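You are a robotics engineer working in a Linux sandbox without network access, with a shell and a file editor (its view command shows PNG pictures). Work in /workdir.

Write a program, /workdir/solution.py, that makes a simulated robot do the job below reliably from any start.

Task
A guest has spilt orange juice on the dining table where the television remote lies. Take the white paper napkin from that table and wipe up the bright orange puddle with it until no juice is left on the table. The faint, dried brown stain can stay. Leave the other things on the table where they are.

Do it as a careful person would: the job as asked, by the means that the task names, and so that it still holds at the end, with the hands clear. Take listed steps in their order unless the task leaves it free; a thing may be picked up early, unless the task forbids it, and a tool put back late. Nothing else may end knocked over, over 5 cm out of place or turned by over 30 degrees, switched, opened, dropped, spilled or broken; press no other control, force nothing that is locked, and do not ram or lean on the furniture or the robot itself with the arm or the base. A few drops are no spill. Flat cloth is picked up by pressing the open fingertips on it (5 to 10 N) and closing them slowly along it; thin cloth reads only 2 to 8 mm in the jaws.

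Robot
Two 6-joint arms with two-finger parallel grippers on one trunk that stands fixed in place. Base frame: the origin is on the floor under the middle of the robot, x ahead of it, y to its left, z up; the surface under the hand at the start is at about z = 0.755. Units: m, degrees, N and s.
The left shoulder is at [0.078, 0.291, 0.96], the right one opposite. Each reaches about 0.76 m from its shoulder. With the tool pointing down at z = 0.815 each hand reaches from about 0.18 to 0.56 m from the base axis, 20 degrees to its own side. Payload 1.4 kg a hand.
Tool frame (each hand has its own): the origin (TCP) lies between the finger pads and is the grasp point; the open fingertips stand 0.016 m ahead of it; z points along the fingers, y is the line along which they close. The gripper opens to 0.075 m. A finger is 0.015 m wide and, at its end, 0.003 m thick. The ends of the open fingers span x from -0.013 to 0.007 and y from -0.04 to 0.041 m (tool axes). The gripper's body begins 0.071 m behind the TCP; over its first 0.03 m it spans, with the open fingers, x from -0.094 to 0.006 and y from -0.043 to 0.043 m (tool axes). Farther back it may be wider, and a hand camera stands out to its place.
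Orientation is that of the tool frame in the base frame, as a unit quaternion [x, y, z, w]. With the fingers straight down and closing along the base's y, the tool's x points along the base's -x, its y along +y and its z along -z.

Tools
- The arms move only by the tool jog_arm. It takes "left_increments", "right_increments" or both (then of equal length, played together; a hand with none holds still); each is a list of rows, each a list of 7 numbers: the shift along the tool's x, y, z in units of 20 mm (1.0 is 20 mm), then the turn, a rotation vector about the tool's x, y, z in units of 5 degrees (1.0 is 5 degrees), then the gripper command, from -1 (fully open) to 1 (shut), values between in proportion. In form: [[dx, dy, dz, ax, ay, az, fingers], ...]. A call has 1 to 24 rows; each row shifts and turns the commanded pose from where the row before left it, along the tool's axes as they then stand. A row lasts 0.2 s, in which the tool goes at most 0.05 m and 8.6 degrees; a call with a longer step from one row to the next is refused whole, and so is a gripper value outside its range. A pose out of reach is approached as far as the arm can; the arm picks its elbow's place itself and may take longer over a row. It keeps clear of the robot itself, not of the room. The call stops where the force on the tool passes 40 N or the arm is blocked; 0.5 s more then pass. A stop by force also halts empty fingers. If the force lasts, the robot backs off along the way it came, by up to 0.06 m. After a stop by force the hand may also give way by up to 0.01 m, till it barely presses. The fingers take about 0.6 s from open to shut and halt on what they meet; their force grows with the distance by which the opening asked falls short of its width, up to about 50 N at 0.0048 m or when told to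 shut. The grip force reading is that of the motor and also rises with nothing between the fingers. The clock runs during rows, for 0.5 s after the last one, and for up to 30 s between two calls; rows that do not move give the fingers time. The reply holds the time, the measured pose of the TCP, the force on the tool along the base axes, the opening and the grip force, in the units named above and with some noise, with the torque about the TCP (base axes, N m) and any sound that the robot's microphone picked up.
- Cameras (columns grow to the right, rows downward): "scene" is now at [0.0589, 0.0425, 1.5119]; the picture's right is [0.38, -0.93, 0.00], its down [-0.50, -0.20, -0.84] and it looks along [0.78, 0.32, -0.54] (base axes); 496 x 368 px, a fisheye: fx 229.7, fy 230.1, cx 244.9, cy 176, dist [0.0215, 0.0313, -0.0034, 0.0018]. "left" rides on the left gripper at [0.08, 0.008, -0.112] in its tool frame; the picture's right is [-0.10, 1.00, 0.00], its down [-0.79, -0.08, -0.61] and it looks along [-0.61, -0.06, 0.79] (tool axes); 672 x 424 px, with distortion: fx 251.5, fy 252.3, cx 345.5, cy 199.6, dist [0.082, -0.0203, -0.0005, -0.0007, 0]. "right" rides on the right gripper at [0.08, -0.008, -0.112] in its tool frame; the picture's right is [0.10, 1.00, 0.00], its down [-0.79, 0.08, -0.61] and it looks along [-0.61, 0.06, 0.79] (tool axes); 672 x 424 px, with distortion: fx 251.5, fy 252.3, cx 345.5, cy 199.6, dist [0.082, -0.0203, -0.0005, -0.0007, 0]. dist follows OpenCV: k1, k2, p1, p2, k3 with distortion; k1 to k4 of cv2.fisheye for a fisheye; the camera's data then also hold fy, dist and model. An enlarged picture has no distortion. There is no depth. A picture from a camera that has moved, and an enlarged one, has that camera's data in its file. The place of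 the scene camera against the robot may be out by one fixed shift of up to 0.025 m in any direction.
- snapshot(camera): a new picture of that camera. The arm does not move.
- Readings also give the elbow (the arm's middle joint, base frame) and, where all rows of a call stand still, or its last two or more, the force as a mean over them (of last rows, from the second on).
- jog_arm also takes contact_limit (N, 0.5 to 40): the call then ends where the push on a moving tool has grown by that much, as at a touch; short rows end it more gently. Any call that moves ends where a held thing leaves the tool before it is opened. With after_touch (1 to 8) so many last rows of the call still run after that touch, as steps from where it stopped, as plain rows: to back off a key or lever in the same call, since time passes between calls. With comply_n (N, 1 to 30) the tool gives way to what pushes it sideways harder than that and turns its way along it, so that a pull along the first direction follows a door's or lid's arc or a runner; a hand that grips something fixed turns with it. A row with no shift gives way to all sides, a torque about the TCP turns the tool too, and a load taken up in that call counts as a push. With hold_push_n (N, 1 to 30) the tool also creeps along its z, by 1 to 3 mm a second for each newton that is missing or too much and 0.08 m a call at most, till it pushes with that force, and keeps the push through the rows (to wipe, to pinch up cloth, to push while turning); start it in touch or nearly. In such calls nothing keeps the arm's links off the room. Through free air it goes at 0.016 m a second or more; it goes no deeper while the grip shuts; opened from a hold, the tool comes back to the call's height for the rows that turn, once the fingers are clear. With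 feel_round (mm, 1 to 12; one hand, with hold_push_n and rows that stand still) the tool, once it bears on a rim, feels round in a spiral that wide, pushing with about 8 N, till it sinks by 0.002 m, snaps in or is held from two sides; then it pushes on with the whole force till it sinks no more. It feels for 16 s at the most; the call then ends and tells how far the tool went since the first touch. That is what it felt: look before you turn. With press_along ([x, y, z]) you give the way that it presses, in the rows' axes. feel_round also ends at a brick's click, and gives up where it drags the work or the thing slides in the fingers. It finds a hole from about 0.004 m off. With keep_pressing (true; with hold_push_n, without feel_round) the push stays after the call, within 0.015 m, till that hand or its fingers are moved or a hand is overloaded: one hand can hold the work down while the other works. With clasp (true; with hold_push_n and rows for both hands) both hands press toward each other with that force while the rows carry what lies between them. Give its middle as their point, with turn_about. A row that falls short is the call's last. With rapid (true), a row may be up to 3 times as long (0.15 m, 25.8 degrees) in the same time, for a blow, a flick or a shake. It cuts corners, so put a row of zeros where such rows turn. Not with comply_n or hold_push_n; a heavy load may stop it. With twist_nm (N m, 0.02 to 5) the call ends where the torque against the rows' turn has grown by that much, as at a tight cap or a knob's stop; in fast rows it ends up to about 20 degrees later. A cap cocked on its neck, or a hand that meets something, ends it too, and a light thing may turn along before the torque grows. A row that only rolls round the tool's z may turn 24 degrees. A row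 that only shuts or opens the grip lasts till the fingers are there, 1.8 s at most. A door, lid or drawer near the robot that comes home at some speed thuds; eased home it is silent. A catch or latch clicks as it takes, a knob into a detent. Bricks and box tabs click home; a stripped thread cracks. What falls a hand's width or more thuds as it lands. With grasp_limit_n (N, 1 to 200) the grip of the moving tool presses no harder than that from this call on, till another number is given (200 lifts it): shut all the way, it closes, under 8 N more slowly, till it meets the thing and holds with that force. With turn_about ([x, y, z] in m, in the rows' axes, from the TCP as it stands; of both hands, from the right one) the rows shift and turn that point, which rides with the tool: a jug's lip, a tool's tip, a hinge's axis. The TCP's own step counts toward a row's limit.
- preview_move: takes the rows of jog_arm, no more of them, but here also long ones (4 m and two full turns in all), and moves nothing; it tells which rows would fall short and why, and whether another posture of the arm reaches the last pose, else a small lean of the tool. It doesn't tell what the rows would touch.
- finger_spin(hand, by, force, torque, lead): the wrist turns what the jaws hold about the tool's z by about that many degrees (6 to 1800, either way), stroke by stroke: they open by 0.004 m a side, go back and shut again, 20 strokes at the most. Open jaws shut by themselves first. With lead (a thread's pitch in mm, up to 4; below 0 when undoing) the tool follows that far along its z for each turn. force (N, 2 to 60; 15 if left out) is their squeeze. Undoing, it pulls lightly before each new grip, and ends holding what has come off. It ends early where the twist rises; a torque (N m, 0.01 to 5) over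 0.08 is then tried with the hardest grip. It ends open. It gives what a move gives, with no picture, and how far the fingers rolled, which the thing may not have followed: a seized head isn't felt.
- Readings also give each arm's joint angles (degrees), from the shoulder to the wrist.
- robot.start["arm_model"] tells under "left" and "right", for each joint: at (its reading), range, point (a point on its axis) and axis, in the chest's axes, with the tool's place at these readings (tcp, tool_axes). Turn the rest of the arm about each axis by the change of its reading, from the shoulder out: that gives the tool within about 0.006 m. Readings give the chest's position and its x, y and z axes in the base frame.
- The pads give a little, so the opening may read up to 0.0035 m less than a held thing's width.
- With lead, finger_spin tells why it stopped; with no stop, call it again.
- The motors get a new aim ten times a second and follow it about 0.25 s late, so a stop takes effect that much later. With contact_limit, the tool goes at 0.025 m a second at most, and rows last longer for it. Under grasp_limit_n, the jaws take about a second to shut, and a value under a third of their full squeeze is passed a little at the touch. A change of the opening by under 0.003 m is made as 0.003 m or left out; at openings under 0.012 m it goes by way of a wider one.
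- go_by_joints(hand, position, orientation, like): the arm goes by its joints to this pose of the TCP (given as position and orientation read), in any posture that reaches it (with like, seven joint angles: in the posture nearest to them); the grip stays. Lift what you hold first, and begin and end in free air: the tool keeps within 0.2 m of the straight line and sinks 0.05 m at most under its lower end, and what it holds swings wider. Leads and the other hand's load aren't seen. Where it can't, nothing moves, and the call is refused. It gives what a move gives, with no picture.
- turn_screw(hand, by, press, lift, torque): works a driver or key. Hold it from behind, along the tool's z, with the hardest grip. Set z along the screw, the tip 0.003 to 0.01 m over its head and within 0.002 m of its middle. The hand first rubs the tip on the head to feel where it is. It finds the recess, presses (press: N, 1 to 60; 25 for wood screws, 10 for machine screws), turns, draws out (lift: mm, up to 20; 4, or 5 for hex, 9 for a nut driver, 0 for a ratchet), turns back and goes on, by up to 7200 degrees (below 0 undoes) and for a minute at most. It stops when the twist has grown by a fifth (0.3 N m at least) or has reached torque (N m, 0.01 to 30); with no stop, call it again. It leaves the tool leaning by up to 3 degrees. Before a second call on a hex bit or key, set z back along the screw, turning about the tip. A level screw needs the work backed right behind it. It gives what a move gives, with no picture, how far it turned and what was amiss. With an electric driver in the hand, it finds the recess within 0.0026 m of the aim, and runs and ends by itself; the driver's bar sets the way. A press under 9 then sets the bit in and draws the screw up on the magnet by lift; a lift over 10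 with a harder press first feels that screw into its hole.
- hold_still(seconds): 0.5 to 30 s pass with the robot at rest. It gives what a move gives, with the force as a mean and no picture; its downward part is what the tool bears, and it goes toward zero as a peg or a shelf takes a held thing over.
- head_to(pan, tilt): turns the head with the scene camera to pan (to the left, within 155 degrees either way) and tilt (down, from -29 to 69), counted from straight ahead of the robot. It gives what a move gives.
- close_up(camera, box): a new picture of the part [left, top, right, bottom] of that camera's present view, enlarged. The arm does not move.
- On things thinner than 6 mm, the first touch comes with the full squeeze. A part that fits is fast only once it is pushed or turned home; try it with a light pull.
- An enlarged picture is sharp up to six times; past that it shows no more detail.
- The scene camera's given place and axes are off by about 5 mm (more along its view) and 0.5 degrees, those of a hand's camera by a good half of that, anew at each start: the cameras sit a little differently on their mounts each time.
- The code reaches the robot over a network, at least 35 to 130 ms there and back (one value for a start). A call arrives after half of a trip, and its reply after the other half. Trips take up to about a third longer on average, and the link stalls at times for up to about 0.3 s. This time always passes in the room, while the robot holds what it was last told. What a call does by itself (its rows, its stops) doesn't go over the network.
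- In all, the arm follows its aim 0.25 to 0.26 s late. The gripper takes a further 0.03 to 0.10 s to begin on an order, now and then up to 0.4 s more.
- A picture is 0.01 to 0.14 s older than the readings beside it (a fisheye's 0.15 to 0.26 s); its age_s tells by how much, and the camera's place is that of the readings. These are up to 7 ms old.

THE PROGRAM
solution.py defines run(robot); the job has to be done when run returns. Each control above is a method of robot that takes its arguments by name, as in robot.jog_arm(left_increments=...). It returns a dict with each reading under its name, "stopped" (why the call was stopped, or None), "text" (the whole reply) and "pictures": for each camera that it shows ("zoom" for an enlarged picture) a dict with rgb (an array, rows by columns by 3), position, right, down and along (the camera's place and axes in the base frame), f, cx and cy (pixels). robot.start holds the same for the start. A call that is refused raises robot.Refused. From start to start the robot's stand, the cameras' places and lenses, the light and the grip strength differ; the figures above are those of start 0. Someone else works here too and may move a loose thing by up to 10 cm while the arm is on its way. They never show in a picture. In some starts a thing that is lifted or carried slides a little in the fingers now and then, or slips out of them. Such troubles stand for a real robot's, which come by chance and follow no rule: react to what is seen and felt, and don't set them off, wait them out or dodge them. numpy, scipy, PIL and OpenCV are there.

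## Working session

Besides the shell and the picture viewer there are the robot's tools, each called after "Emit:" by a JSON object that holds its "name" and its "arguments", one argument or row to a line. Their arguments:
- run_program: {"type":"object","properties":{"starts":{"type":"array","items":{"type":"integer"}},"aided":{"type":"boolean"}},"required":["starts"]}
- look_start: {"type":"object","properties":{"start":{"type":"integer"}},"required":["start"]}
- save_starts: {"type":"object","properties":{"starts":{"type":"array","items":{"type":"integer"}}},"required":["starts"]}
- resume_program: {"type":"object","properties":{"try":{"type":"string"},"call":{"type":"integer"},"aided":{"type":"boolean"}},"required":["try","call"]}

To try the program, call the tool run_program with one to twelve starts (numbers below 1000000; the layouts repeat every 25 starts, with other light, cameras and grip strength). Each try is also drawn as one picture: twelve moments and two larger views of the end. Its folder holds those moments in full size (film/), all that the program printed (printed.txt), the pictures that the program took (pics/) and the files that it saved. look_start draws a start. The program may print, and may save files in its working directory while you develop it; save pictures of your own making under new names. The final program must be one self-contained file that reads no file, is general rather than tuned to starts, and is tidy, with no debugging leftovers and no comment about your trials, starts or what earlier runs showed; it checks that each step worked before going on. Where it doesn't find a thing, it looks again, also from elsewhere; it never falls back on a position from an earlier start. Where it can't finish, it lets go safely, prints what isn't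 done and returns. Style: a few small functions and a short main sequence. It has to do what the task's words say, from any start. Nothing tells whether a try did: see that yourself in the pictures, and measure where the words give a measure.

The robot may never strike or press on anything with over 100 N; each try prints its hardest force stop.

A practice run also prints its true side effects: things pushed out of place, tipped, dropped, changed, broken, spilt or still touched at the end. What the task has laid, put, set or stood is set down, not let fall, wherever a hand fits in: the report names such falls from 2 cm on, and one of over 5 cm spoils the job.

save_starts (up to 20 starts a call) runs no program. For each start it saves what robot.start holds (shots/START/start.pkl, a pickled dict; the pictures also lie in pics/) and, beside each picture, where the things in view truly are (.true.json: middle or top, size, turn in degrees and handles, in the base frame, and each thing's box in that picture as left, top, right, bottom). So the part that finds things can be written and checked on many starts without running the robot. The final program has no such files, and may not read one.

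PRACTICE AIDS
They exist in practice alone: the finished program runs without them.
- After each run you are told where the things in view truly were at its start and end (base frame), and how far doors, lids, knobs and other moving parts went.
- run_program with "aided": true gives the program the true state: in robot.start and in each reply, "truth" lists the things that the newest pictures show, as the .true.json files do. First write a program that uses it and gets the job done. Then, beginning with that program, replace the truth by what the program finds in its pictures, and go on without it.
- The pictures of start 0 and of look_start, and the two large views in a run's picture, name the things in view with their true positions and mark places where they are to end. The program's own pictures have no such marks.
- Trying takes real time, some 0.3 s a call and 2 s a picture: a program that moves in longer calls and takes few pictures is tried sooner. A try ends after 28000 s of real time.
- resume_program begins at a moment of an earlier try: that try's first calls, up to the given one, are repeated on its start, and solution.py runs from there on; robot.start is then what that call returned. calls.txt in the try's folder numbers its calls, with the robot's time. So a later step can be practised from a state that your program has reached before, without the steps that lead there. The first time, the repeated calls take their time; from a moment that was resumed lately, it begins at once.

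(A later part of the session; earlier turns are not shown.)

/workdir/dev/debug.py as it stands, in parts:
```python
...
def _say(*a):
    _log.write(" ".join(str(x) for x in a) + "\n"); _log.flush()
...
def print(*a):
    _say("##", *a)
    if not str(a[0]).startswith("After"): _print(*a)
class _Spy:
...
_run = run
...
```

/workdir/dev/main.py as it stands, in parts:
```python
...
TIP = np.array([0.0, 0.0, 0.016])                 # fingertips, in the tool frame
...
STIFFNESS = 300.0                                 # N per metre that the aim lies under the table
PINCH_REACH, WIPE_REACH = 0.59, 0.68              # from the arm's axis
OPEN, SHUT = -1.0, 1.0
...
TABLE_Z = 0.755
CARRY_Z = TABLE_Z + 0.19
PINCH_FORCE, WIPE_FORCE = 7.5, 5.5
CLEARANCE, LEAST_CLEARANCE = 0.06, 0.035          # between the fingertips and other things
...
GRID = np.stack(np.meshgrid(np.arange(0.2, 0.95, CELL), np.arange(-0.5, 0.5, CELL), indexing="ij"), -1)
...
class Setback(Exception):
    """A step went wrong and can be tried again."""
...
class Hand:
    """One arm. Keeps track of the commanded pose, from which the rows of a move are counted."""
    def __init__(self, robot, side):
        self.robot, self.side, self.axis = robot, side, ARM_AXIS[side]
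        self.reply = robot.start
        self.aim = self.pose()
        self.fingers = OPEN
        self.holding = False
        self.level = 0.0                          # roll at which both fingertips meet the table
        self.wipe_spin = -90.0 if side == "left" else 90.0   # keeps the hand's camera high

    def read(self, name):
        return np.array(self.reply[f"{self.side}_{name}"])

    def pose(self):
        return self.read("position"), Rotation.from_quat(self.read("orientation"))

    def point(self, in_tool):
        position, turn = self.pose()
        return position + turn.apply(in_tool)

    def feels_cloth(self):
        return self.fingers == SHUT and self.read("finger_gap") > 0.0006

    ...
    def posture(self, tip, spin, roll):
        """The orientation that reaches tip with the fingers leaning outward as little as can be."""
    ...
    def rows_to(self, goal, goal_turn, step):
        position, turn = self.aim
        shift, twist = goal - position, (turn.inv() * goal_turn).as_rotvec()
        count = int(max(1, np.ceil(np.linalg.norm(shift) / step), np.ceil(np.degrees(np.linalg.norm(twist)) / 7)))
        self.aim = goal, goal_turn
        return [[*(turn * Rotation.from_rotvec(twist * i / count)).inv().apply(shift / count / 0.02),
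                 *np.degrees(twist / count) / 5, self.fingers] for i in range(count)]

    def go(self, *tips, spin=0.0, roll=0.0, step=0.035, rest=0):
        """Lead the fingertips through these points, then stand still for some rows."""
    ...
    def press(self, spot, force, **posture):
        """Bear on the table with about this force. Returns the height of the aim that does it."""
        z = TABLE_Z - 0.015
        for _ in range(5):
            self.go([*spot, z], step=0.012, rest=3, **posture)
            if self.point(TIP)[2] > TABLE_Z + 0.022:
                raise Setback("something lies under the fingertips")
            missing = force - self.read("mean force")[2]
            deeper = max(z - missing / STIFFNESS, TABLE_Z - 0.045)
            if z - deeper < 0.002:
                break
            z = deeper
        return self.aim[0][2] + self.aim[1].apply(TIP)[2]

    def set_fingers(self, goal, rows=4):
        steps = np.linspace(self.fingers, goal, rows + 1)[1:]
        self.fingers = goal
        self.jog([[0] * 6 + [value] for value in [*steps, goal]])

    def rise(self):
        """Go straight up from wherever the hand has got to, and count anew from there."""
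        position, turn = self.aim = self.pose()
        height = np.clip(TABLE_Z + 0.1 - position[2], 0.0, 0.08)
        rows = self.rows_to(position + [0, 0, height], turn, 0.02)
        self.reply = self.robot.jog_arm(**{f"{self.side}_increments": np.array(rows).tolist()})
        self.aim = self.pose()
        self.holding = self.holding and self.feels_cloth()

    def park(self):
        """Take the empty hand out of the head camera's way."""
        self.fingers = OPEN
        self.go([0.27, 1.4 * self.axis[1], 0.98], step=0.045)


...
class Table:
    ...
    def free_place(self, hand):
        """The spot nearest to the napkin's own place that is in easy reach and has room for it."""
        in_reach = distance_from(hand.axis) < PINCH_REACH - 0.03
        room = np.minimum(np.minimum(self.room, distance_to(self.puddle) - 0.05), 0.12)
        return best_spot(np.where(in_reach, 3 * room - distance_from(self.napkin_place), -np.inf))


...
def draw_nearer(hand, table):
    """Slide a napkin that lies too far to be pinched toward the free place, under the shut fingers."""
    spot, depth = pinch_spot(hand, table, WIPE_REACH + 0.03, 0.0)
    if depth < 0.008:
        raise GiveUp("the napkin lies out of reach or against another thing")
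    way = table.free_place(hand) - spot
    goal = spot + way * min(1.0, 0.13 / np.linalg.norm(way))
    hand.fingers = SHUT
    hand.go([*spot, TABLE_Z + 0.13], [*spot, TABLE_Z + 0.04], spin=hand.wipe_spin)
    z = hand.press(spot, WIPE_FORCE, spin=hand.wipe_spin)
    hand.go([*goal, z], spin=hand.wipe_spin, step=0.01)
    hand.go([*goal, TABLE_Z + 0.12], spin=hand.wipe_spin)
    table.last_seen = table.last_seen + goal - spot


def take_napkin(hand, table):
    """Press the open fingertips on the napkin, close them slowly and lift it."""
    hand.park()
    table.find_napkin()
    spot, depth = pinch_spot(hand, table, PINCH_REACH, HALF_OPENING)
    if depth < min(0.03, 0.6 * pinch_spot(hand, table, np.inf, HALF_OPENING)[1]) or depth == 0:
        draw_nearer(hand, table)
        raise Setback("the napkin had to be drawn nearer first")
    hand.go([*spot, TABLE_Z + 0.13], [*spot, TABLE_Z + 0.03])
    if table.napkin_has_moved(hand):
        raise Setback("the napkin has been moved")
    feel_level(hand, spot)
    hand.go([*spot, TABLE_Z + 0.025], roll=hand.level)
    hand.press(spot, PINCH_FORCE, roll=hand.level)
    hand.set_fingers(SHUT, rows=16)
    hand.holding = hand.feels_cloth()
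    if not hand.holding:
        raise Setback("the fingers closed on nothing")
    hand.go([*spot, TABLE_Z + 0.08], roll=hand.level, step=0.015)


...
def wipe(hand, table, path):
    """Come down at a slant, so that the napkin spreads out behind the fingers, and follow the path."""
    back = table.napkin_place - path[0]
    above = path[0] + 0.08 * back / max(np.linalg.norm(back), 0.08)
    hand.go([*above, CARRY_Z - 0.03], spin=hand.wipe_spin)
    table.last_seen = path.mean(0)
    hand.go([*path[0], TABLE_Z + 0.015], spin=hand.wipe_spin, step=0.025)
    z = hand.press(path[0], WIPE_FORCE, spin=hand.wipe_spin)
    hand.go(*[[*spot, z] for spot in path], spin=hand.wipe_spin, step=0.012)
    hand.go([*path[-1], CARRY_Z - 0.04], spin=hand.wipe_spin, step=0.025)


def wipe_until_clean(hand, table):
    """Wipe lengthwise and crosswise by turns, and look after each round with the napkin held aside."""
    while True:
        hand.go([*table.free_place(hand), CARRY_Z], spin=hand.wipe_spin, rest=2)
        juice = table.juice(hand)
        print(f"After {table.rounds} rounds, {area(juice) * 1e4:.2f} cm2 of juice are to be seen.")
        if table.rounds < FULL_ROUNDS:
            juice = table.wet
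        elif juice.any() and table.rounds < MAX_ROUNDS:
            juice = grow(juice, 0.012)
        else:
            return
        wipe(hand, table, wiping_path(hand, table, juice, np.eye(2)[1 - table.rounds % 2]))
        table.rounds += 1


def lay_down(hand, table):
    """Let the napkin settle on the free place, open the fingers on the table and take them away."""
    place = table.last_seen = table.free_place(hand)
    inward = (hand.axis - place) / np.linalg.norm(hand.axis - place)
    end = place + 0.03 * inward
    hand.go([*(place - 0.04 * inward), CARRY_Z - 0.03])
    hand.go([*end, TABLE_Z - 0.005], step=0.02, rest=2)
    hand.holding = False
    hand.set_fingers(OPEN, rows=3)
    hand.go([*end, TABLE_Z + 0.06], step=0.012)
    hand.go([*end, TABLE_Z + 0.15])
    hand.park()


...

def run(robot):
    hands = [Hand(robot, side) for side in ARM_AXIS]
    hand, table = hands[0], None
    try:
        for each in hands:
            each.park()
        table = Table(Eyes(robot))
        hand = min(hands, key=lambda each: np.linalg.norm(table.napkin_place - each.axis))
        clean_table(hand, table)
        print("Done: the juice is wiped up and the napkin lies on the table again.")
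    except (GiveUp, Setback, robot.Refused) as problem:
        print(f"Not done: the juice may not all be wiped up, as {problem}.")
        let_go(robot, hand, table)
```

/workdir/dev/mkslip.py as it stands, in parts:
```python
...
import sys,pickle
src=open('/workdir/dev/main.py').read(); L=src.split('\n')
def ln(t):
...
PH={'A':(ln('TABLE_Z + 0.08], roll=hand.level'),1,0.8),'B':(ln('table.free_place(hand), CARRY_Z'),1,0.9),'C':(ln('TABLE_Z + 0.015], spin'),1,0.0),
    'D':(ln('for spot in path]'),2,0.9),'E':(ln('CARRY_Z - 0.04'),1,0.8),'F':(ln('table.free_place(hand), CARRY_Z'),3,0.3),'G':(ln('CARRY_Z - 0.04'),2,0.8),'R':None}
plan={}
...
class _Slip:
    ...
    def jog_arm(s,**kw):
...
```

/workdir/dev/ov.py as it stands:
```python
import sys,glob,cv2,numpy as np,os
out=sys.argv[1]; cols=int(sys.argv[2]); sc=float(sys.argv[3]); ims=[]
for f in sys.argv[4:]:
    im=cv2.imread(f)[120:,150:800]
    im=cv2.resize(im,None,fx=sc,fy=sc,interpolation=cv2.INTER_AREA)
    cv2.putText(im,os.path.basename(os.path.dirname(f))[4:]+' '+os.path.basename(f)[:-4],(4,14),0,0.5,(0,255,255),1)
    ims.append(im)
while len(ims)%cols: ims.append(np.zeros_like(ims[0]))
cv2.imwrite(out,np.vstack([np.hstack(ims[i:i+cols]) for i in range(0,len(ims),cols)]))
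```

View /workdir/dev/t.png

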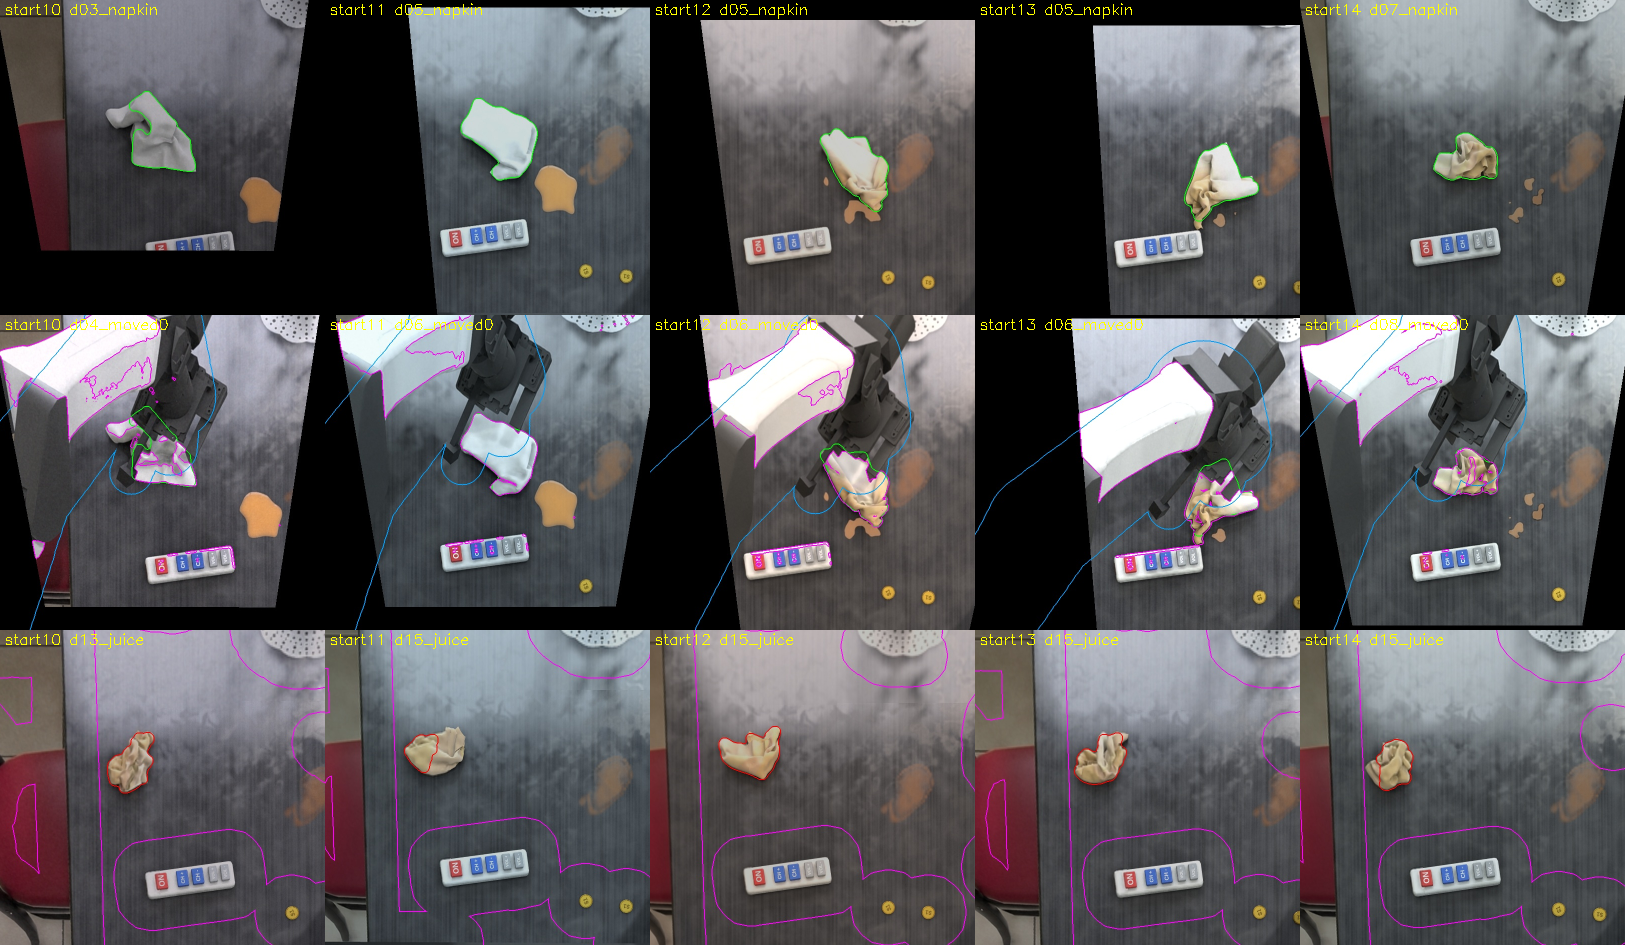

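```bash
cd /workdir && python3 - <<'E'
s=open('dev/main.py').read()
def rep(a,b):
    global s
    assert s.count(a)==1,(a,s.count(a)); s=s.replace(a,b)
rep('''CARRY_Z = TABLE_Z + 0.19
''','''CARRY_HEIGHT = 0.19                               # the hanging napkin clears the table
''')
rep('''        self.level = 0.0                          # roll at which both fingertips meet the table
''','''        self.level = 0.0                          # roll at which both fingertips meet the table
        self.table_z = TABLE_Z                    # the table's height as this arm reads it
''')
rep('''    def feels_cloth(self):''','''    def above(self, spot, height):
        return [*spot, self.table_z + height]

    def feels_cloth(self):''')
a=s.index('        z = TABLE_Z - 0.015\n'); b=s.index('    def set_fingers')
s=s[:a]+'''        z = self.table_z - 0.015
        for _ in range(6):
            self.go([*spot, z], step=0.012, rest=3, **posture)
            felt, missing = self.point(TIP)[2], force - self.read("mean force")[2]
            z, before = np.clip(z - missing / STIFFNESS, felt - 0.045, felt - 0.015), z
            if before - z < 0.002:
                break
        if abs(felt - TABLE_Z) > 0.05:
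            raise Setback("the fingertips did not meet the table at its height")
        self.table_z = felt
        return z

'''+s[b:]
a=s.index('    def rise(self):'); b=s.index('    def park')
s=s[:a]+'''    def rise(self):
        """Go straight up from wherever the hand has got to, and count anew from there."""
        position, turn = self.aim = self.pose()
        rows = []
        if not self.holding:
            self.fingers = OPEN
            rows.append([0] * 6 + [OPEN])
        height = np.clip(self.table_z + 0.1 - position[2], 0.0, 0.08)
        rows += self.rows_to(position + [0, 0, height], turn, 0.02)
        self.reply = self.robot.jog_arm(**{f"{self.side}_increments": np.array(rows, float).tolist()})
        self.aim = self.pose()
        self.holding = self.holding and self.feels_cloth()

'''+s[b:]
rep('hand.go([*spot, TABLE_Z + 0.13], [*spot, TABLE_Z + 0.04], spin=hand.wipe_spin)','hand.go(hand.above(spot, 0.13), hand.above(spot, 0.05), spin=hand.wipe_spin)')
rep('hand.go([*goal, TABLE_Z + 0.12], spin','hand.go(hand.above(goal, 0.12), spin')
rep('hand.go([*spot, TABLE_Z + 0.13], [*spot, TABLE_Z + 0.03])','hand.go(hand.above(spot, 0.13), hand.above(spot, 0.045))')
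rep('hand.go([*spot, TABLE_Z + 0.025], roll','hand.go(hand.above(spot, 0.02), roll')
rep('hand.go([*spot, TABLE_Z + 0.08], roll','hand.go(hand.above(spot, 0.08), roll')
rep('''    above = path[0] + 0.08 * back / max(np.linalg.norm(back), 0.08)
    hand.go([*above, CARRY_Z - 0.03], spin''','''    short_of_it = path[0] + 0.08 * back / max(np.linalg.norm(back), 0.08)
    hand.go(hand.above(short_of_it, CARRY_HEIGHT - 0.03), spin''')
rep('hand.go([*path[0], TABLE_Z + 0.015], spin','hand.go(hand.above(path[0], 0.015), spin')
rep('hand.go([*path[-1], CARRY_Z - 0.04], spin','hand.go(hand.above(path[-1], CARRY_HEIGHT - 0.03), spin')
rep('hand.go([*table.free_place(hand), CARRY_Z], spin','hand.go(hand.above(table.free_place(hand), CARRY_HEIGHT), spin')
rep('hand.go([*(place - 0.04 * inward), CARRY_Z - 0.03])','hand.go(hand.above(place - 0.04 * inward, CARRY_HEIGHT - 0.03))')
rep('hand.go([*end, TABLE_Z - 0.005], step','hand.go(hand.above(end, -0.005), step')
rep('hand.go([*end, TABLE_Z + 0.06], step','hand.go(hand.above(end, 0.06), step')
rep('hand.go([*end, TABLE_Z + 0.15])','hand.go(hand.above(end, 0.15))')
open('dev/main.py','w').write(s)
t=open('dev/mkslip.py').read()
t=t.replace("TABLE_Z + 0.08], roll=hand.level","above(spot, 0.08), roll").replace("table.free_place(hand), CARRY_Z","table.free_place(hand), CARRY_H").replace("TABLE_Z + 0.015], spin","path[0], 0.015), spin").replace("CARRY_Z - 0.04","path[-1], CARRY_H")
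t=t.replace("'R':None}","'R':None,'N':(0,0,0),'out':(0,0.093,-0.037),'right':(0,0.02,-0.1),'near':(0,-0.08,-0.06),'left':(0,0.07,0.07)}")
t=t.replace("def run(robot):\n    _run(_Spy(_Slip(robot)))","""_ps=pinch_spot; _shift=[]
def pinch_spot(hand,table,*a):
    if _shift:
        d=np.array(_shift.pop()); c=GRID[table.napkin].mean(0); u=d/np.linalg.norm(d); r=(c-hand.axis)/np.linalg.norm(c-hand.axis)
        p=c+r*min(0.0,0.69-np.linalg.norm(c+d-hand.axis)); p=c+r*max(-0.075,(p-c)@r)
        hand.fingers=SHUT; sp=hand.wipe_spin
        hand.go(hand.above(p,0.13),hand.above(p,0.05),spin=sp); z=hand.press(p,5,spin=sp)
        hand.go([*(p+d*0.9),z],spin=sp,step=0.01); hand.go(hand.above(p+d*0.9,0.12),spin=sp); hand.park(); hand.table_z=TABLE_Z; _say('## SHIFTED')
    return _ps(hand,table,*a)
def run(robot):
    sl=_Slip(robot)
    if sl.plan and sl.plan[0]==0 and sl.plan[1]: _shift.append(sl.plan[1:])
    _run(_Spy(sl))""")
open('dev/mkslip.py','w').write(t)
E
grep -n "TABLE_Z" dev/main.py; python3 dev/mkslip.py 0:out && python3 dev/fake.py; python3 - <<'E'
import sys; sys.path.insert(0,'/workdir/dev')
import main,kin,numpy as np
class R: start=kin.d
h=main.Hand(R,'left')
for r in (0.66,0.68,0.70,0.71,0.72):
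  for z in (0.70,0.725,0.755,0.885):
    b=np.radians(-25); tip=np.r_[h.axis+r*np.array([np.cos(b),np.sin(b)]),z]; t=h.posture(tip,-90,0); q,e=kin.ik('left',tip-t.apply(main.TIP),t.as_matrix())
    print(r,z,round(np.degrees(np.arccos(-t.as_matrix()[2,2]))),round(e,4),end=' | ')
  print()
E
```

```text
24:TABLE_Z = 0.755
58:        self.table_z = TABLE_Z                    # the table's height as this arm reads it
125:        if abs(felt - TABLE_Z) > 0.05:
208:    return np.concatenate([spots, np.full_like(spots[..., :1], TABLE_Z)], -1)
277:                spread = (eye[2] - TABLE_Z) / max(eye[2] - point[2], 0.1)
Not done: the juice may not all be wiped up, as some juice is still on the table.
0.66 0.7 38 0.0 | 0.66 0.725 37 0.0 | 0.66 0.755 36 0.0 | 0.66 0.885 41 0.0 | 
0.68 0.7 44 0.0 | 0.68 0.725 43 0.0 | 0.68 0.755 43 0.0 | 0.68 0.885 46 0.0 | 
0.7 0.7 53 0.0 | 0.7 0.725 50 0.0 | 0.7 0.755 50 0.0 | 0.7 0.885 52 0.0 | 
0.71 0.7 54 0.0 | 0.71 0.725 54 0.0 | 0.71 0.755 53 0.0 | 0.71 0.885 54 0.0 | 
0.72 0.7 54 0.0 | 0.72 0.725 54 0.0 | 0.72 0.755 54 0.0 | 0.72 0.885 54 0.0 | FAKE ok 500.7999999999863
```

```bash
cd /workdir && python3 - <<'E'
s=open('dev/main.py').read()
def rep(a,b):
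    global s
    assert s.count(a)==1,(a,s.count(a)); s=s.replace(a,b)
rep('''    spot, depth = pinch_spot(hand, table, WIPE_REACH + 0.03, 0.0)
''','''    for reach in np.linspace(PINCH_REACH, WIPE_REACH + 0.02, 6):
        spot, depth = pinch_spot(hand, table, reach, 0.0)
        if depth > 0.045:
            break
''')
rep('''    goal = spot + way * min(1.0, 0.13 / np.linalg.norm(way))''','''    goal = spot + 0.13 * way / max(np.linalg.norm(way), 0.13)''')
open('dev/main.py','w').write(s)
E
python3 dev/mkslip.py 9:A 10:out 13:right 12:near 11:left 4:R && python3 dev/fake.py
```

```text
Trying again: the napkin slipped out of the fingers.
Not done: the juice may not all be wiped up, as some juice is still on the table.FAKE ok 519.1999999999869
```

Emit:
{"name": "run_program", "arguments": {
  "starts": [9,10,13,12,11,4]
}}

```text
start 9: the program ran to its end; ended at 235 s after 166 calls; force stops 0; side effects: none; picture: runs/014_start9/film.png
truly, at the start (base frame, m): paper napkin middle [0.651, 0.143, 0.755], its own corners [[0.577, 0.02, 0.755], [0.769, 0.066, 0.755], [0.724, 0.259, 0.757], [0.532, 0.214, 0.755]], 100% lying open; remote power button middle [0.322, 0.134, 0.778], slid to -0.0 (shut 0.0, open 0.003); remote channel up button middle [0.328, 0.095, 0.778], slid to -0.0 (shut 0.0, open 0.003); remote channel down button middle [0.332, 0.066, 0.778], slid to -0.0 (shut 0.0, open 0.003); television remote middle [0.33, 0.08, 0.765], turned 8.0 degrees; dollar coin middle [0.27, -0.12, 0.756], turned 20.0 degrees; remote volume down button middle [0.339, 0.015, 0.778], slid to -0.0 (shut 0.0, open 0.003); remote volume up button middle [0.336, 0.037, 0.778], slid to -0.0 (shut 0.0, open 0.003); dollar coin middle [0.26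, -0.2, 0.756], turned 80.0 degrees; plastic juice cup middle [0.35, -0.35, 0.801], turned 0.0 degrees
truly, at the end (base frame, m): paper napkin middle [0.585, 0.176, 0.768], its own corners [[0.539, 0.166, 0.755], [0.655, 0.15, 0.76], [0.605, 0.184, 0.755], [0.535, 0.186, 0.76]], 26% lying open; plastic juice cup middle [0.35, -0.35, 0.801], turned 0.0 degrees; dollar coin middle [0.26, -0.2, 0.756], turned 80.0 degrees; remote power button middle [0.322, 0.134, 0.778], slid to -0.0 (shut 0.0, open 0.003); remote channel up button middle [0.328, 0.095, 0.778], slid to -0.0 (shut 0.0, open 0.003); dollar coin middle [0.27, -0.12, 0.756], turned 20.0 degrees; breakfast roll middle [0.6, -0.432, 0.778]; television remote middle [0.33, 0.08, 0.765], turned 8.0 degrees; remote channel down button middle [0.332, 0.066, 0.778], slid to -0.0 (shut 0.0, open 0.003); used breakfast plate middle [0.6, -0.43, 0.762], turned 0.0 degrees; remote volume up button middle [0.336, 0.037, 0.778], slid to -0.0 (shut 0.0, open 0.003)
truly, parts that move: remote power button slides from 0 (shut) to 3 (open) mm: -0 at the start, -0 to -0 on the way, -0 at the end; remote channel up button slides from 0 (shut) to 3 (open) mm: -0 at the start, -0 to -0 on the way, -0 at the end; remote channel down button slides from 0 (shut) to 3 (open) mm: -0 at the start, -0 to -0 on the way, -0 at the end; remote volume down button slides from 0 (shut) to 3 (open) mm: -0 at the start, -0 to -0 on the way, -0 at the end; remote volume up button slides from 0 (shut) to 3 (open) mm: -0 at the start, -0 to -0 on the way, -0 at the end
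Trying again: the napkin slipped out of the fingers.
Done: the juice is wiped up and the napkin lies on the table again.

start 10: the program ran to its end; ended at 260 s after 170 calls; force stops 0; side effects: none; picture: runs/014_start10/film.png
truly, at the start (base frame, m): paper napkin middle [0.651, 0.043, 0.755], its own corners [[0.577, -0.08, 0.755], [0.769, -0.034, 0.755], [0.724, 0.159, 0.757], [0.532, 0.114, 0.755]], 100% lying open; remote volume down button middle [0.339, -0.085, 0.778], slid to -0.0 (shut 0.0, open 0.003); remote power button middle [0.322, 0.034, 0.778], slid to -0.0 (shut 0.0, open 0.003); remote volume up button middle [0.336, -0.063, 0.778], slid to -0.0 (shut 0.0, open 0.003); dollar coin middle [0.27, -0.22, 0.756], turned 20.0 degrees; remote channel down button middle [0.332, -0.034, 0.778], slid to -0.0 (shut 0.0, open 0.003); remote channel up button middle [0.328, -0.005, 0.778], slid to -0.0 (shut 0.0, open 0.003); television remote middle [0.33, -0.02, 0.765], turned 8.0 degrees; dollar coin middle [0.26, -0.3, 0.756], turned 80.0 degrees; plastic juice cup middle [0.35, -0.45, 0.801], turned 0.0 degrees
truly, at the end (base frame, m): paper napkin middle [0.552, 0.075, 0.766], its own corners [[0.611, 0.042, 0.755], [0.597, 0.094, 0.755], [0.575, 0.087, 0.755], [0.543, 0.089, 0.755]], 23% lying open; plastic juice cup middle [0.35, -0.45, 0.801], turned 0.0 degrees; dollar coin middle [0.26, -0.3, 0.756], turned 80.0 degrees; dollar coin middle [0.27, -0.22, 0.756], turned 20.0 degrees; remote volume down button middle [0.339, -0.085, 0.778], slid to -0.0 (shut 0.0, open 0.003); breakfast roll middle [0.6, -0.532, 0.778]; remote volume up button middle [0.336, -0.063, 0.778], slid to -0.0 (shut 0.0, open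 0.003); used breakfast plate middle [0.6, -0.53, 0.762], turned 0.0 degrees; remote channel down button middle [0.332, -0.034, 0.778], slid to -0.0 (shut 0.0, open 0.003); remote power button middle [0.322, 0.034, 0.778], slid to -0.0 (shut 0.0, open 0.003)
truly, parts that move: remote volume down button slides from 0 (shut) to 3 (open) mm: -0 at the start, -0 to -0 on the way, -0 at the end; remote power button slides from 0 (shut) to 3 (open) mm: -0 at the start, -0 to -0 on the way, -0 at the end; remote volume up button slides from 0 (shut) to 3 (open) mm: -0 at the start, -0 to -0 on the way, -0 at the end; remote channel down button slides from 0 (shut) to 3 (open) mm: -0 at the start, -0 to -0 on the way, -0 at the end; remote channel up button slides from 0 (shut) to 3 (open) mm: -0 at the start, -0 to -0 on the way, -0 at the end
Trying again: the napkin has been moved.
Trying again: the napkin had to be drawn nearer first.
Trying again: the napkin had to be drawn nearer first.
Done: the juice is wiped up and the napkin lies on the table again.

start 13: the program ran to its end; ended at 240 s after 153 calls; force stops 0; side effects: none; picture: runs/014_start13/film.png
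truly, at the start (base frame, m): paper napkin middle [0.651, 0.043, 0.755], its own corners [[0.577, -0.08, 0.755], [0.769, -0.034, 0.755], [0.724, 0.159, 0.757], [0.532, 0.114, 0.755]], 100% lying open; remote power button middle [0.322, 0.034, 0.778], slid to -0.0 (shut 0.0, open 0.003); remote channel up button middle [0.328, -0.005, 0.778], slid to -0.0 (shut 0.0, open 0.003); remote channel down button middle [0.332, -0.034, 0.778], slid to -0.0 (shut 0.0, open 0.003); television remote middle [0.33, -0.02, 0.765], turned 8.0 degrees; remote volume up button middle [0.336, -0.063, 0.778], slid to -0.0 (shut 0.0, open 0.003); remote volume down button middle [0.339, -0.085, 0.778], slid to -0.0 (shut 0.0, open 0.003); dollar coin middle [0.27, -0.22, 0.756], turned 20.0 degrees; dollar coin middle [0.26, -0.3, 0.756], turned 80.0 degrees; plastic juice cup middle [0.35, -0.45, 0.801], turned 0.0 degrees; breakfast roll middle [0.6, -0.532, 0.778]; used breakfast plate middle [0.6, -0.53, 0.762], turned 0.0 degrees
truly, at the end (base frame, m): paper napkin middle [0.575, 0.08, 0.765], its own corners [[0.606, 0.072, 0.755], [0.63, 0.06, 0.755], [0.606, 0.091, 0.759], [0.538, 0.123, 0.755]], 23% lying open; plastic juice cup middle [0.35, -0.45, 0.801], turned 0.0 degrees; dollar coin middle [0.26, -0.3, 0.756], turned 80.0 degrees; dollar coin middle [0.27, -0.22, 0.756], turned 20.0 degrees; remote volume down button middle [0.339, -0.085, 0.778], slid to -0.0 (shut 0.0, open 0.003); breakfast roll middle [0.6, -0.532, 0.778]; used breakfast plate middle [0.6, -0.53, 0.762], turned 0.0 degrees; remote volume up button middle [0.336, -0.063, 0.778], slid to -0.0 (shut 0.0, open 0.003); remote power button middle [0.322, 0.034, 0.778], slid to -0.0 (shut 0.0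, open 0.003)
truly, parts that move: remote power button slides from 0 (shut) to 3 (open) mm: -0 at the start, -0 to -0 on the way, -0 at the end; remote channel up button slides from 0 (shut) to 3 (open) mm: -0 at the start, -0 to -0 on the way, -0 at the end; remote channel down button slides from 0 (shut) to 3 (open) mm: -0 at the start, -0 to -0 on the way, -0 at the end; remote volume up button slides from 0 (shut) to 3 (open) mm: -0 at the start, -0 to -0 on the way, -0 at the end; remote volume down button slides from 0 (shut) to 3 (open) mm: -0 at the start, -0 to -0 on the way, -0 at the end
Trying again: the napkin has been moved.
Trying again: the napkin had to be drawn nearer first.
Done: the juice is wiped up and the napkin lies on the table again.

start 12: the program ran to its end; ended at 276 s after 176 calls; force stops 0; side effects: none; picture: runs/014_start12/film.png
truly, at the start (base frame, m): paper napkin middle [0.651, 0.143, 0.755], its own corners [[0.577, 0.02, 0.755], [0.769, 0.066, 0.755], [0.724, 0.259, 0.757], [0.532, 0.214, 0.755]], 100% lying open; remote power button middle [0.322, 0.134, 0.778], slid to -0.0 (shut 0.0, open 0.003); remote channel up button middle [0.328, 0.095, 0.778], slid to -0.0 (shut 0.0, open 0.003); remote channel down button middle [0.332, 0.066, 0.778], slid to -0.0 (shut 0.0, open 0.003); television remote middle [0.33, 0.08, 0.765], turned 8.0 degrees; dollar coin middle [0.27, -0.12, 0.756], turned 20.0 degrees; remote volume up button middle [0.336, 0.037, 0.778], slid to -0.0 (shut 0.0, open 0.003); dollar coin middle [0.26, -0.2, 0.756], turned 80.0 degrees; remote volume down button middle [0.339, 0.015, 0.778], slid to -0.0 (shut 0.0, open 0.003); plastic juice cup middle [0.35, -0.35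, 0.801], turned 0.0 degrees; breakfast roll middle [0.6, -0.432, 0.778]; used breakfast plate middle [0.6, -0.43, 0.762], turned 0.0 degrees
truly, at the end (base frame, m): paper napkin middle [0.56, 0.157, 0.77], its own corners [[0.603, 0.135, 0.76], [0.593, 0.171, 0.76], [0.592, 0.143, 0.775], [0.589, 0.176, 0.765]], 14% lying open; plastic juice cup middle [0.35, -0.35, 0.801], turned 0.0 degrees; dollar coin middle [0.26, -0.2, 0.756], turned 80.0 degrees; remote power button middle [0.322, 0.134, 0.778], slid to -0.0 (shut 0.0, open 0.003); dollar coin middle [0.27, -0.12, 0.756], turned 20.0 degrees; remote channel up button middle [0.328, 0.095, 0.778], slid to -0.0 (shut 0.0, open 0.003); breakfast roll middle [0.6, -0.432, 0.778]; television remote middle [0.33, 0.08, 0.765], turned 8.0 degrees; used breakfast plate middle [0.6, -0.43, 0.762], turned 0.0 degrees; remote channel down button middle [0.332, 0.066, 0.778], slid to -0.0 (shut 0.0, open 0.003); remote volume up button middle [0.336, 0.037, 0.778], slid to -0.0 (shut 0.0, open 0.003)
truly, parts that move: remote power button slides from 0 (shut) to 3 (open) mm: -0 at the start, -0 to -0 on the way, -0 at the end; remote channel up button slides from 0 (shut) to 3 (open) mm: -0 at the start, -0 to -0 on the way, -0 at the end; remote channel down button slides from 0 (shut) to 3 (open) mm: -0 at the start, -0 to -0 on the way, -0 at the end; remote volume up button slides from 0 (shut) to 3 (open) mm: -0 at the start, -0 to -0 on the way, -0 at the end; remote volume down button slides from 0 (shut) to 3 (open) mm: -0 at the start, -0 to -0 on the way, -0 at the end
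Trying again: the napkin has been moved.
Done: the juice is wiped up and the napkin lies on the table again.

start 11: the program ran to its end; ended at 232 s after 155 calls; force stops 0; side effects: none; picture: runs/014_start11/film.png
truly, at the start (base frame, m): paper napkin middle [0.651, 0.093, 0.755], its own corners [[0.577, -0.03, 0.755], [0.769, 0.016, 0.755], [0.724, 0.209, 0.757], [0.532, 0.164, 0.755]], 100% lying open; remote power button middle [0.322, 0.084, 0.778], slid to -0.0 (shut 0.0, open 0.003); remote channel up button middle [0.328, 0.045, 0.778], slid to -0.0 (shut 0.0, open 0.003); remote channel down button middle [0.332, 0.016, 0.778], slid to -0.0 (shut 0.0, open 0.003); dollar coin middle [0.27, -0.17, 0.756], turned 20.0 degrees; remote volume down button middle [0.339, -0.035, 0.778], slid to -0.0 (shut 0.0, open 0.003); television remote middle [0.33, 0.03, 0.765], turned 8.0 degrees; remote volume up button middle [0.336, -0.013, 0.778], slid to -0.0 (shut 0.0, open 0.003); dollar coin middle [0.26, -0.25, 0.756], turned 80.0 degrees; plastic juice cup middle [0.35, -0.4, 0.801], turned 0.0 degrees
truly, at the end (base frame, m): paper napkin middle [0.574, 0.13, 0.763], its own corners [[0.606, 0.115, 0.755], [0.61, 0.109, 0.76], [0.594, 0.137, 0.756], [0.54, 0.146, 0.755]], 27% lying open; plastic juice cup middle [0.35, -0.4, 0.801], turned 0.0 degrees; dollar coin middle [0.26, -0.25, 0.756], turned 80.0 degrees; dollar coin middle [0.27, -0.17, 0.756], turned 20.0 degrees; breakfast roll middle [0.6, -0.482, 0.778]; remote power button middle [0.322, 0.084, 0.778], slid to -0.0 (shut 0.0, open 0.003); used breakfast plate middle [0.6, -0.48, 0.762], turned 0.0 degrees; remote channel up button middle [0.328,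 0.045, 0.778], slid to -0.0 (shut 0.0, open 0.003)
truly, parts that move: remote power button slides from 0 (shut) to 3 (open) mm: -0 at the start, -0 to -0 on the way, -0 at the end; remote channel up button slides from 0 (shut) to 3 (open) mm: -0 at the start, -0 to -0 on the way, -0 at the end; remote channel down button slides from 0 (shut) to 3 (open) mm: -0 at the start, -0 to -0 on the way, -0 at the end; remote volume down button slides from 0 (shut) to 3 (open) mm: -0 at the start, -0 to -0 on the way, -0 at the end; remote volume up button slides from 0 (shut) to 3 (open) mm: -0 at the start, -0 to -0 on the way, -0 at the end
Trying again: the napkin has been moved.
Trying again: the napkin had to be drawn nearer first.
Done: the juice is wiped up and the napkin lies on the table again.

start 4: the program ran to its end; ended at 259 s after 167 calls; force stops 0; side effects: none; picture: runs/014_start4/film.png
truly, at the start (base frame, m): paper napkin middle [0.651, 0.043, 0.755], its own corners [[0.577, -0.08, 0.755], [0.769, -0.034, 0.755], [0.724, 0.159, 0.757], [0.532, 0.114, 0.755]], 100% lying open; remote volume down button middle [0.339, -0.085, 0.778], slid to -0.0 (shut 0.0, open 0.003); dollar coin middle [0.27, -0.22, 0.756], turned 20.0 degrees; remote volume up button middle [0.336, -0.063, 0.778], slid to -0.0 (shut 0.0, open 0.003); remote power button middle [0.322, 0.034, 0.778], slid to -0.0 (shut 0.0, open 0.003); remote channel up button middle [0.328, -0.005, 0.778], slid to -0.0 (shut 0.0, open 0.003); remote channel down button middle [0.332, -0.034, 0.778], slid to -0.0 (shut 0.0, open 0.003); dollar coin middle [0.26, -0.3, 0.756], turned 80.0 degrees; television remote middle [0.33, -0.02, 0.765], turned 8.0 degrees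; plastic juice cup middle [0.35, -0.45, 0.801], turned 0.0 degrees
truly, at the end (base frame, m): paper napkin middle [0.512, 0.038, 0.766], its own corners [[0.452, 0.009, 0.755], [0.508, 0.049, 0.755], [0.536, 0.088, 0.755], [0.552, 0.056, 0.755]], 21% lying open; plastic juice cup middle [0.35, -0.45, 0.801], turned 0.0 degrees; dollar coin middle [0.26, -0.3, 0.756], turned 80.0 degrees; dollar coin middle [0.27, -0.22, 0.756], turned 20.0 degrees; remote volume down button middle [0.339, -0.085, 0.778], slid to -0.0 (shut 0.0, open 0.003); breakfast roll middle [0.6, -0.532, 0.778]; remote volume up button middle [0.336, -0.063, 0.778], slid to -0.0 (shut 0.0, open 0.003); used breakfast plate middle [0.6, -0.53, 0.762], turned 0.0 degrees
truly, parts that move: remote volume down button slides from 0 (shut) to 3 (open) mm: -0 at the start, -0 to -0 on the way, -0 at the end; remote volume up button slides from 0 (shut) to 3 (open) mm: -0 at the start, -0 to -0 on the way, -0 at the end; remote power button slides from 0 (shut) to 3 (open) mm: -0 at the start, -0 to -0 on the way, -0 at the end; remote channel up button slides from 0 (shut) to 3 (open) mm: -0 at the start, -0 to -0 on the way, -0 at the end; remote channel down button slides from 0 (shut) to 3 (open) mm: -0 at the start, -0 to -0 on the way, -0 at the end
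Trying again: the napkin had to be drawn nearer first.
Done: the juice is wiped up and the napkin lies on the table again.
```

```bash
cd /workdir && for s in 9 10 13 12 11 4; do echo -n "$s: "; grep -E "^##|^level |^napkin" runs/014_start$s/log.txt | sed 's/## After \([0-9]*\) rounds, \([0-9.]*\) cm2.*/r\1:\2/; s/## Trying again: the napkin//' | cut -c1-24| tr '\n' ';' ; echo; done; python3 dev/ov.py dev/t.png 6 0.44 $(for s in 9 10 13 12 11 4; do ls runs/014_start$s/d*_napkin.jpg | sed -n 2p; done) $(for s in 9 10 13 12 11 4; do ls runs/014_start$s/d*_path.jpg | tail -1; done) $(for s in 9 10 13 12 11 4; do ls runs/014_start$s/d*_juice.jpg | tail -1; done)
```

```text
9: napkin [0.67  0.145] 0.0;level -0.3 spot [0.632 0;## FORCED OPEN; slipped out of the fing;napkin [0.669 0.151] 0.0;level -0.2 spot [0.629 0;r0:58.92;r1:41.36;r2:3.14;r3:3.10;r4:0.00;napkin [0.616 0.179] 0.0;## Done: the juice is wi;
10: napkin [0.652 0.034] 0.0;## SHIFTED; has been moved.;napkin [0.711 0.009] 0.0; had to be drawn nearer ;napkin [0.614 0.047] 0.0; had to be drawn nearer ;napkin [0.569 0.007] 0.0;level -1.2 spot [0.585 0;r0:62.92;r1:1.29;r2:0.00;r3:0.00;napkin [0.558 0.067] 0.0;## Done: the juice is wi;
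13: napkin [0.656 0.044] 0.0;## SHIFTED; has been moved.;napkin [ 0.675 -0.042] 0; had to be drawn nearer ;napkin [0.638 0.029] 0.0;level -0.4 spot [0.595 0;r0:58.67;r1:38.95;r2:0.04;r3:0.00;napkin [0.585 0.08 ] 0.0;## Done: the juice is wi;
12: napkin [0.656 0.137] 0.0;## SHIFTED; has been moved.;napkin [0.593 0.086] 0.0;level -0.2 spot [0.593 0;r0:60.99;r1:35.55;r2:0.00;r3:0.00;napkin [0.589 0.144] 0.0;napkin [0.589 0.144] 0.0;level -0.0 spot [0.594 0;r3:0.00;napkin [0.572 0.158] 0.0;## Done: the juice is wi;
11: napkin [0.676 0.092] 0.0;## SHIFTED; has been moved.;napkin [0.74  0.145] 0.0; had to be drawn nearer ;napkin [0.672 0.099] 0.0;level -0.6 spot [0.621 0;r0:58.36;r1:7.45;r2:0.00;r3:0.00;napkin [0.608 0.147] 0.0;## Done: the juice is wi;
4: napkin [0.685 0.043] 0.0; had to be drawn nearer ;napkin [0.596 0.075] 0.0;level 1.9 spot [0.539 0.;r0:64.97;r1:53.56;r2:35.13;r3:18.39;r4:1.45;r5:0.00;napkin [0.542 0.037] 0.0;## Done: the juice is wi;
```

View /workdir/dev/t.png

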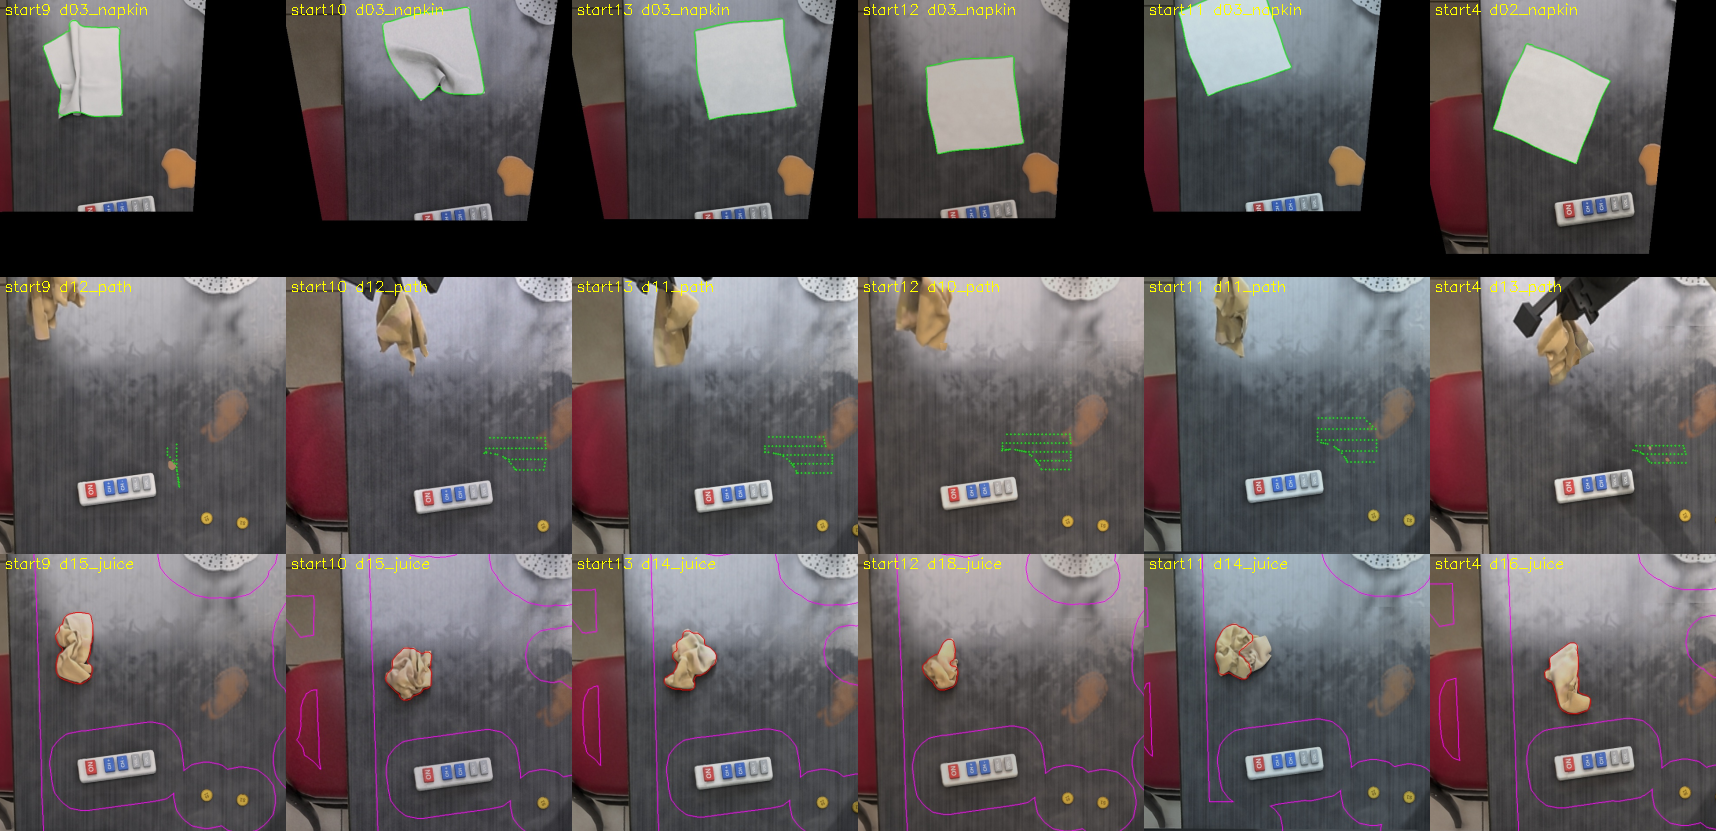

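```bash
cd /workdir && ls runs/014_start12 | grep "^d1" | tr '\n' ' '; python3 - <<'E'
import cv2,numpy as np
a=cv2.imread('runs/014_start12/d13_juice.jpg')[200:520,220:540]
L=[cv2.resize(a,None,fx=1.5,fy=1.5)]
for n in ('d07_path','d09_path','d11_path'):
    L.append(cv2.resize(cv2.imread(f'runs/014_start4/{n}.jpg')[380:620,540:780],(480,480)))
cv2.imwrite('dev/t.png',np.hstack(L))
E
awk '/After 0/{f=1} /After 3/{f=0} f' runs/014_start4/log.txt | grep -E "n=(3|24) " | cut -c1-100
```

```text
d10_path.jpg d11_juice.jpg d12_napkin.jpg d13_juice.jpg d14_napkin.jpg d15_moved0.jpg d16_juice.jpg d17_napkin.jpg d18_juice.jpg 66 t=83.8 r n=3 tip=[ 0.4965 -0.1038  0.7593] lean=17 F=[-2.5, -0.3, 3.3] mF= gap=0.0023 
67 t=84.9 r n=3 tip=[ 0.4964 -0.1038  0.7593] lean=17 F=[-1.0, 1.1, 3.8] mF=3.03 gap=0.0023 
69 t=86.8 r n=3 tip=[ 0.5015 -0.1019  0.7578] lean=18 F=[-3.4, -1.4, 5.7] mF=5.3 gap=0.0023 
70 t=92.2 r n=24 tip=[ 0.4882 -0.1952  0.7561] lean=21 F=[-2.0, -1.4, 4.5] mF= gap=0.0023 
71 t=97.6 r n=24 tip=[ 0.4644 -0.1649  0.7548] lean=21 F=[4.3, 3.2, 2.3] mF= gap=0.0027 
72 t=102.9 r n=24 tip=[ 0.4625 -0.132   0.7543] lean=19 F=[-4.3, -3.1, 6.3] mF= gap=0.0023 
84 t=114.2 r n=3 tip=[ 0.5238 -0.1314  0.76  ] lean=17 F=[-0.2, 1.2, 2.3] mF= gap=0.0023 
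85 t=115.3 r n=3 tip=[ 0.5237 -0.1314  0.76  ] lean=17 F=[0.6, -0.5, 2.2] mF=2.37 gap=0.0023 
87 t=117.3 r n=3 tip=[ 0.5287 -0.1301  0.7552] lean=18 F=[0.0, 0.0, 4.4] mF=4.1 gap=0.0023 
89 t=119.2 r n=3 tip=[ 0.5289 -0.1296  0.7548] lean=18 F=[-3.5, -1.2, 6.2] mF=5.85 gap=0.0023 
90 t=124.5 r n=24 tip=[ 0.4229 -0.159   0.7544] lean=21 F=[-3.3, 0.3, 7.2] mF= gap=0.0023 
91 t=129.9 r n=24 tip=[ 0.5156 -0.1712  0.7547] lean=22 F=[5.9, 0.7, 2.6] mF= gap=0.0023 
92 t=135.2 r n=24 tip=[ 0.4623 -0.1869  0.7545] lean=18 F=[-6.7, 0.2, 10.0] mF= gap=0.0023 
104 t=148.5 r n=3 tip=[ 0.5253 -0.1242  0.757 ] lean=17 F=[-1.4, -0.3, 3.8] mF= gap=0.0023 
105 t=149.6 r n=3 tip=[ 0.5253 -0.1243  0.757 ] lean=17 F=[-1.2, 0.5, 2.4] mF=2.53 gap=0.0023 
107 t=151.5 r n=3 tip=[ 0.5275 -0.1232  0.7553] lean=18 F=[-1.1, -1.1, 6.6] mF=5.85 gap=0.0023 
108 t=156.9 r n=24 tip=[ 0.5168 -0.1676  0.7545] lean=20 F=[-3.9, -2.8, 5.2] mF= gap=0.0023 
109 t=162.3 r n=24 tip=[ 0.4972 -0.1982  0.7545] lean=21 F=[3.0, 3.2, 3.6] mF= gap=0.0023 
110 t=167.6 r n=24 tip=[ 0.4779 -0.103   0.7546] lean=21 F=[3.0, 2.1, 4.7] mF= gap=0.0023 
111 t=173.1 r n=24 tip=[ 0.4392 -0.1968  0.754 ] lean=22 F=[-2.4, -3.0, 5.5] mF= gap=0.0023 
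```

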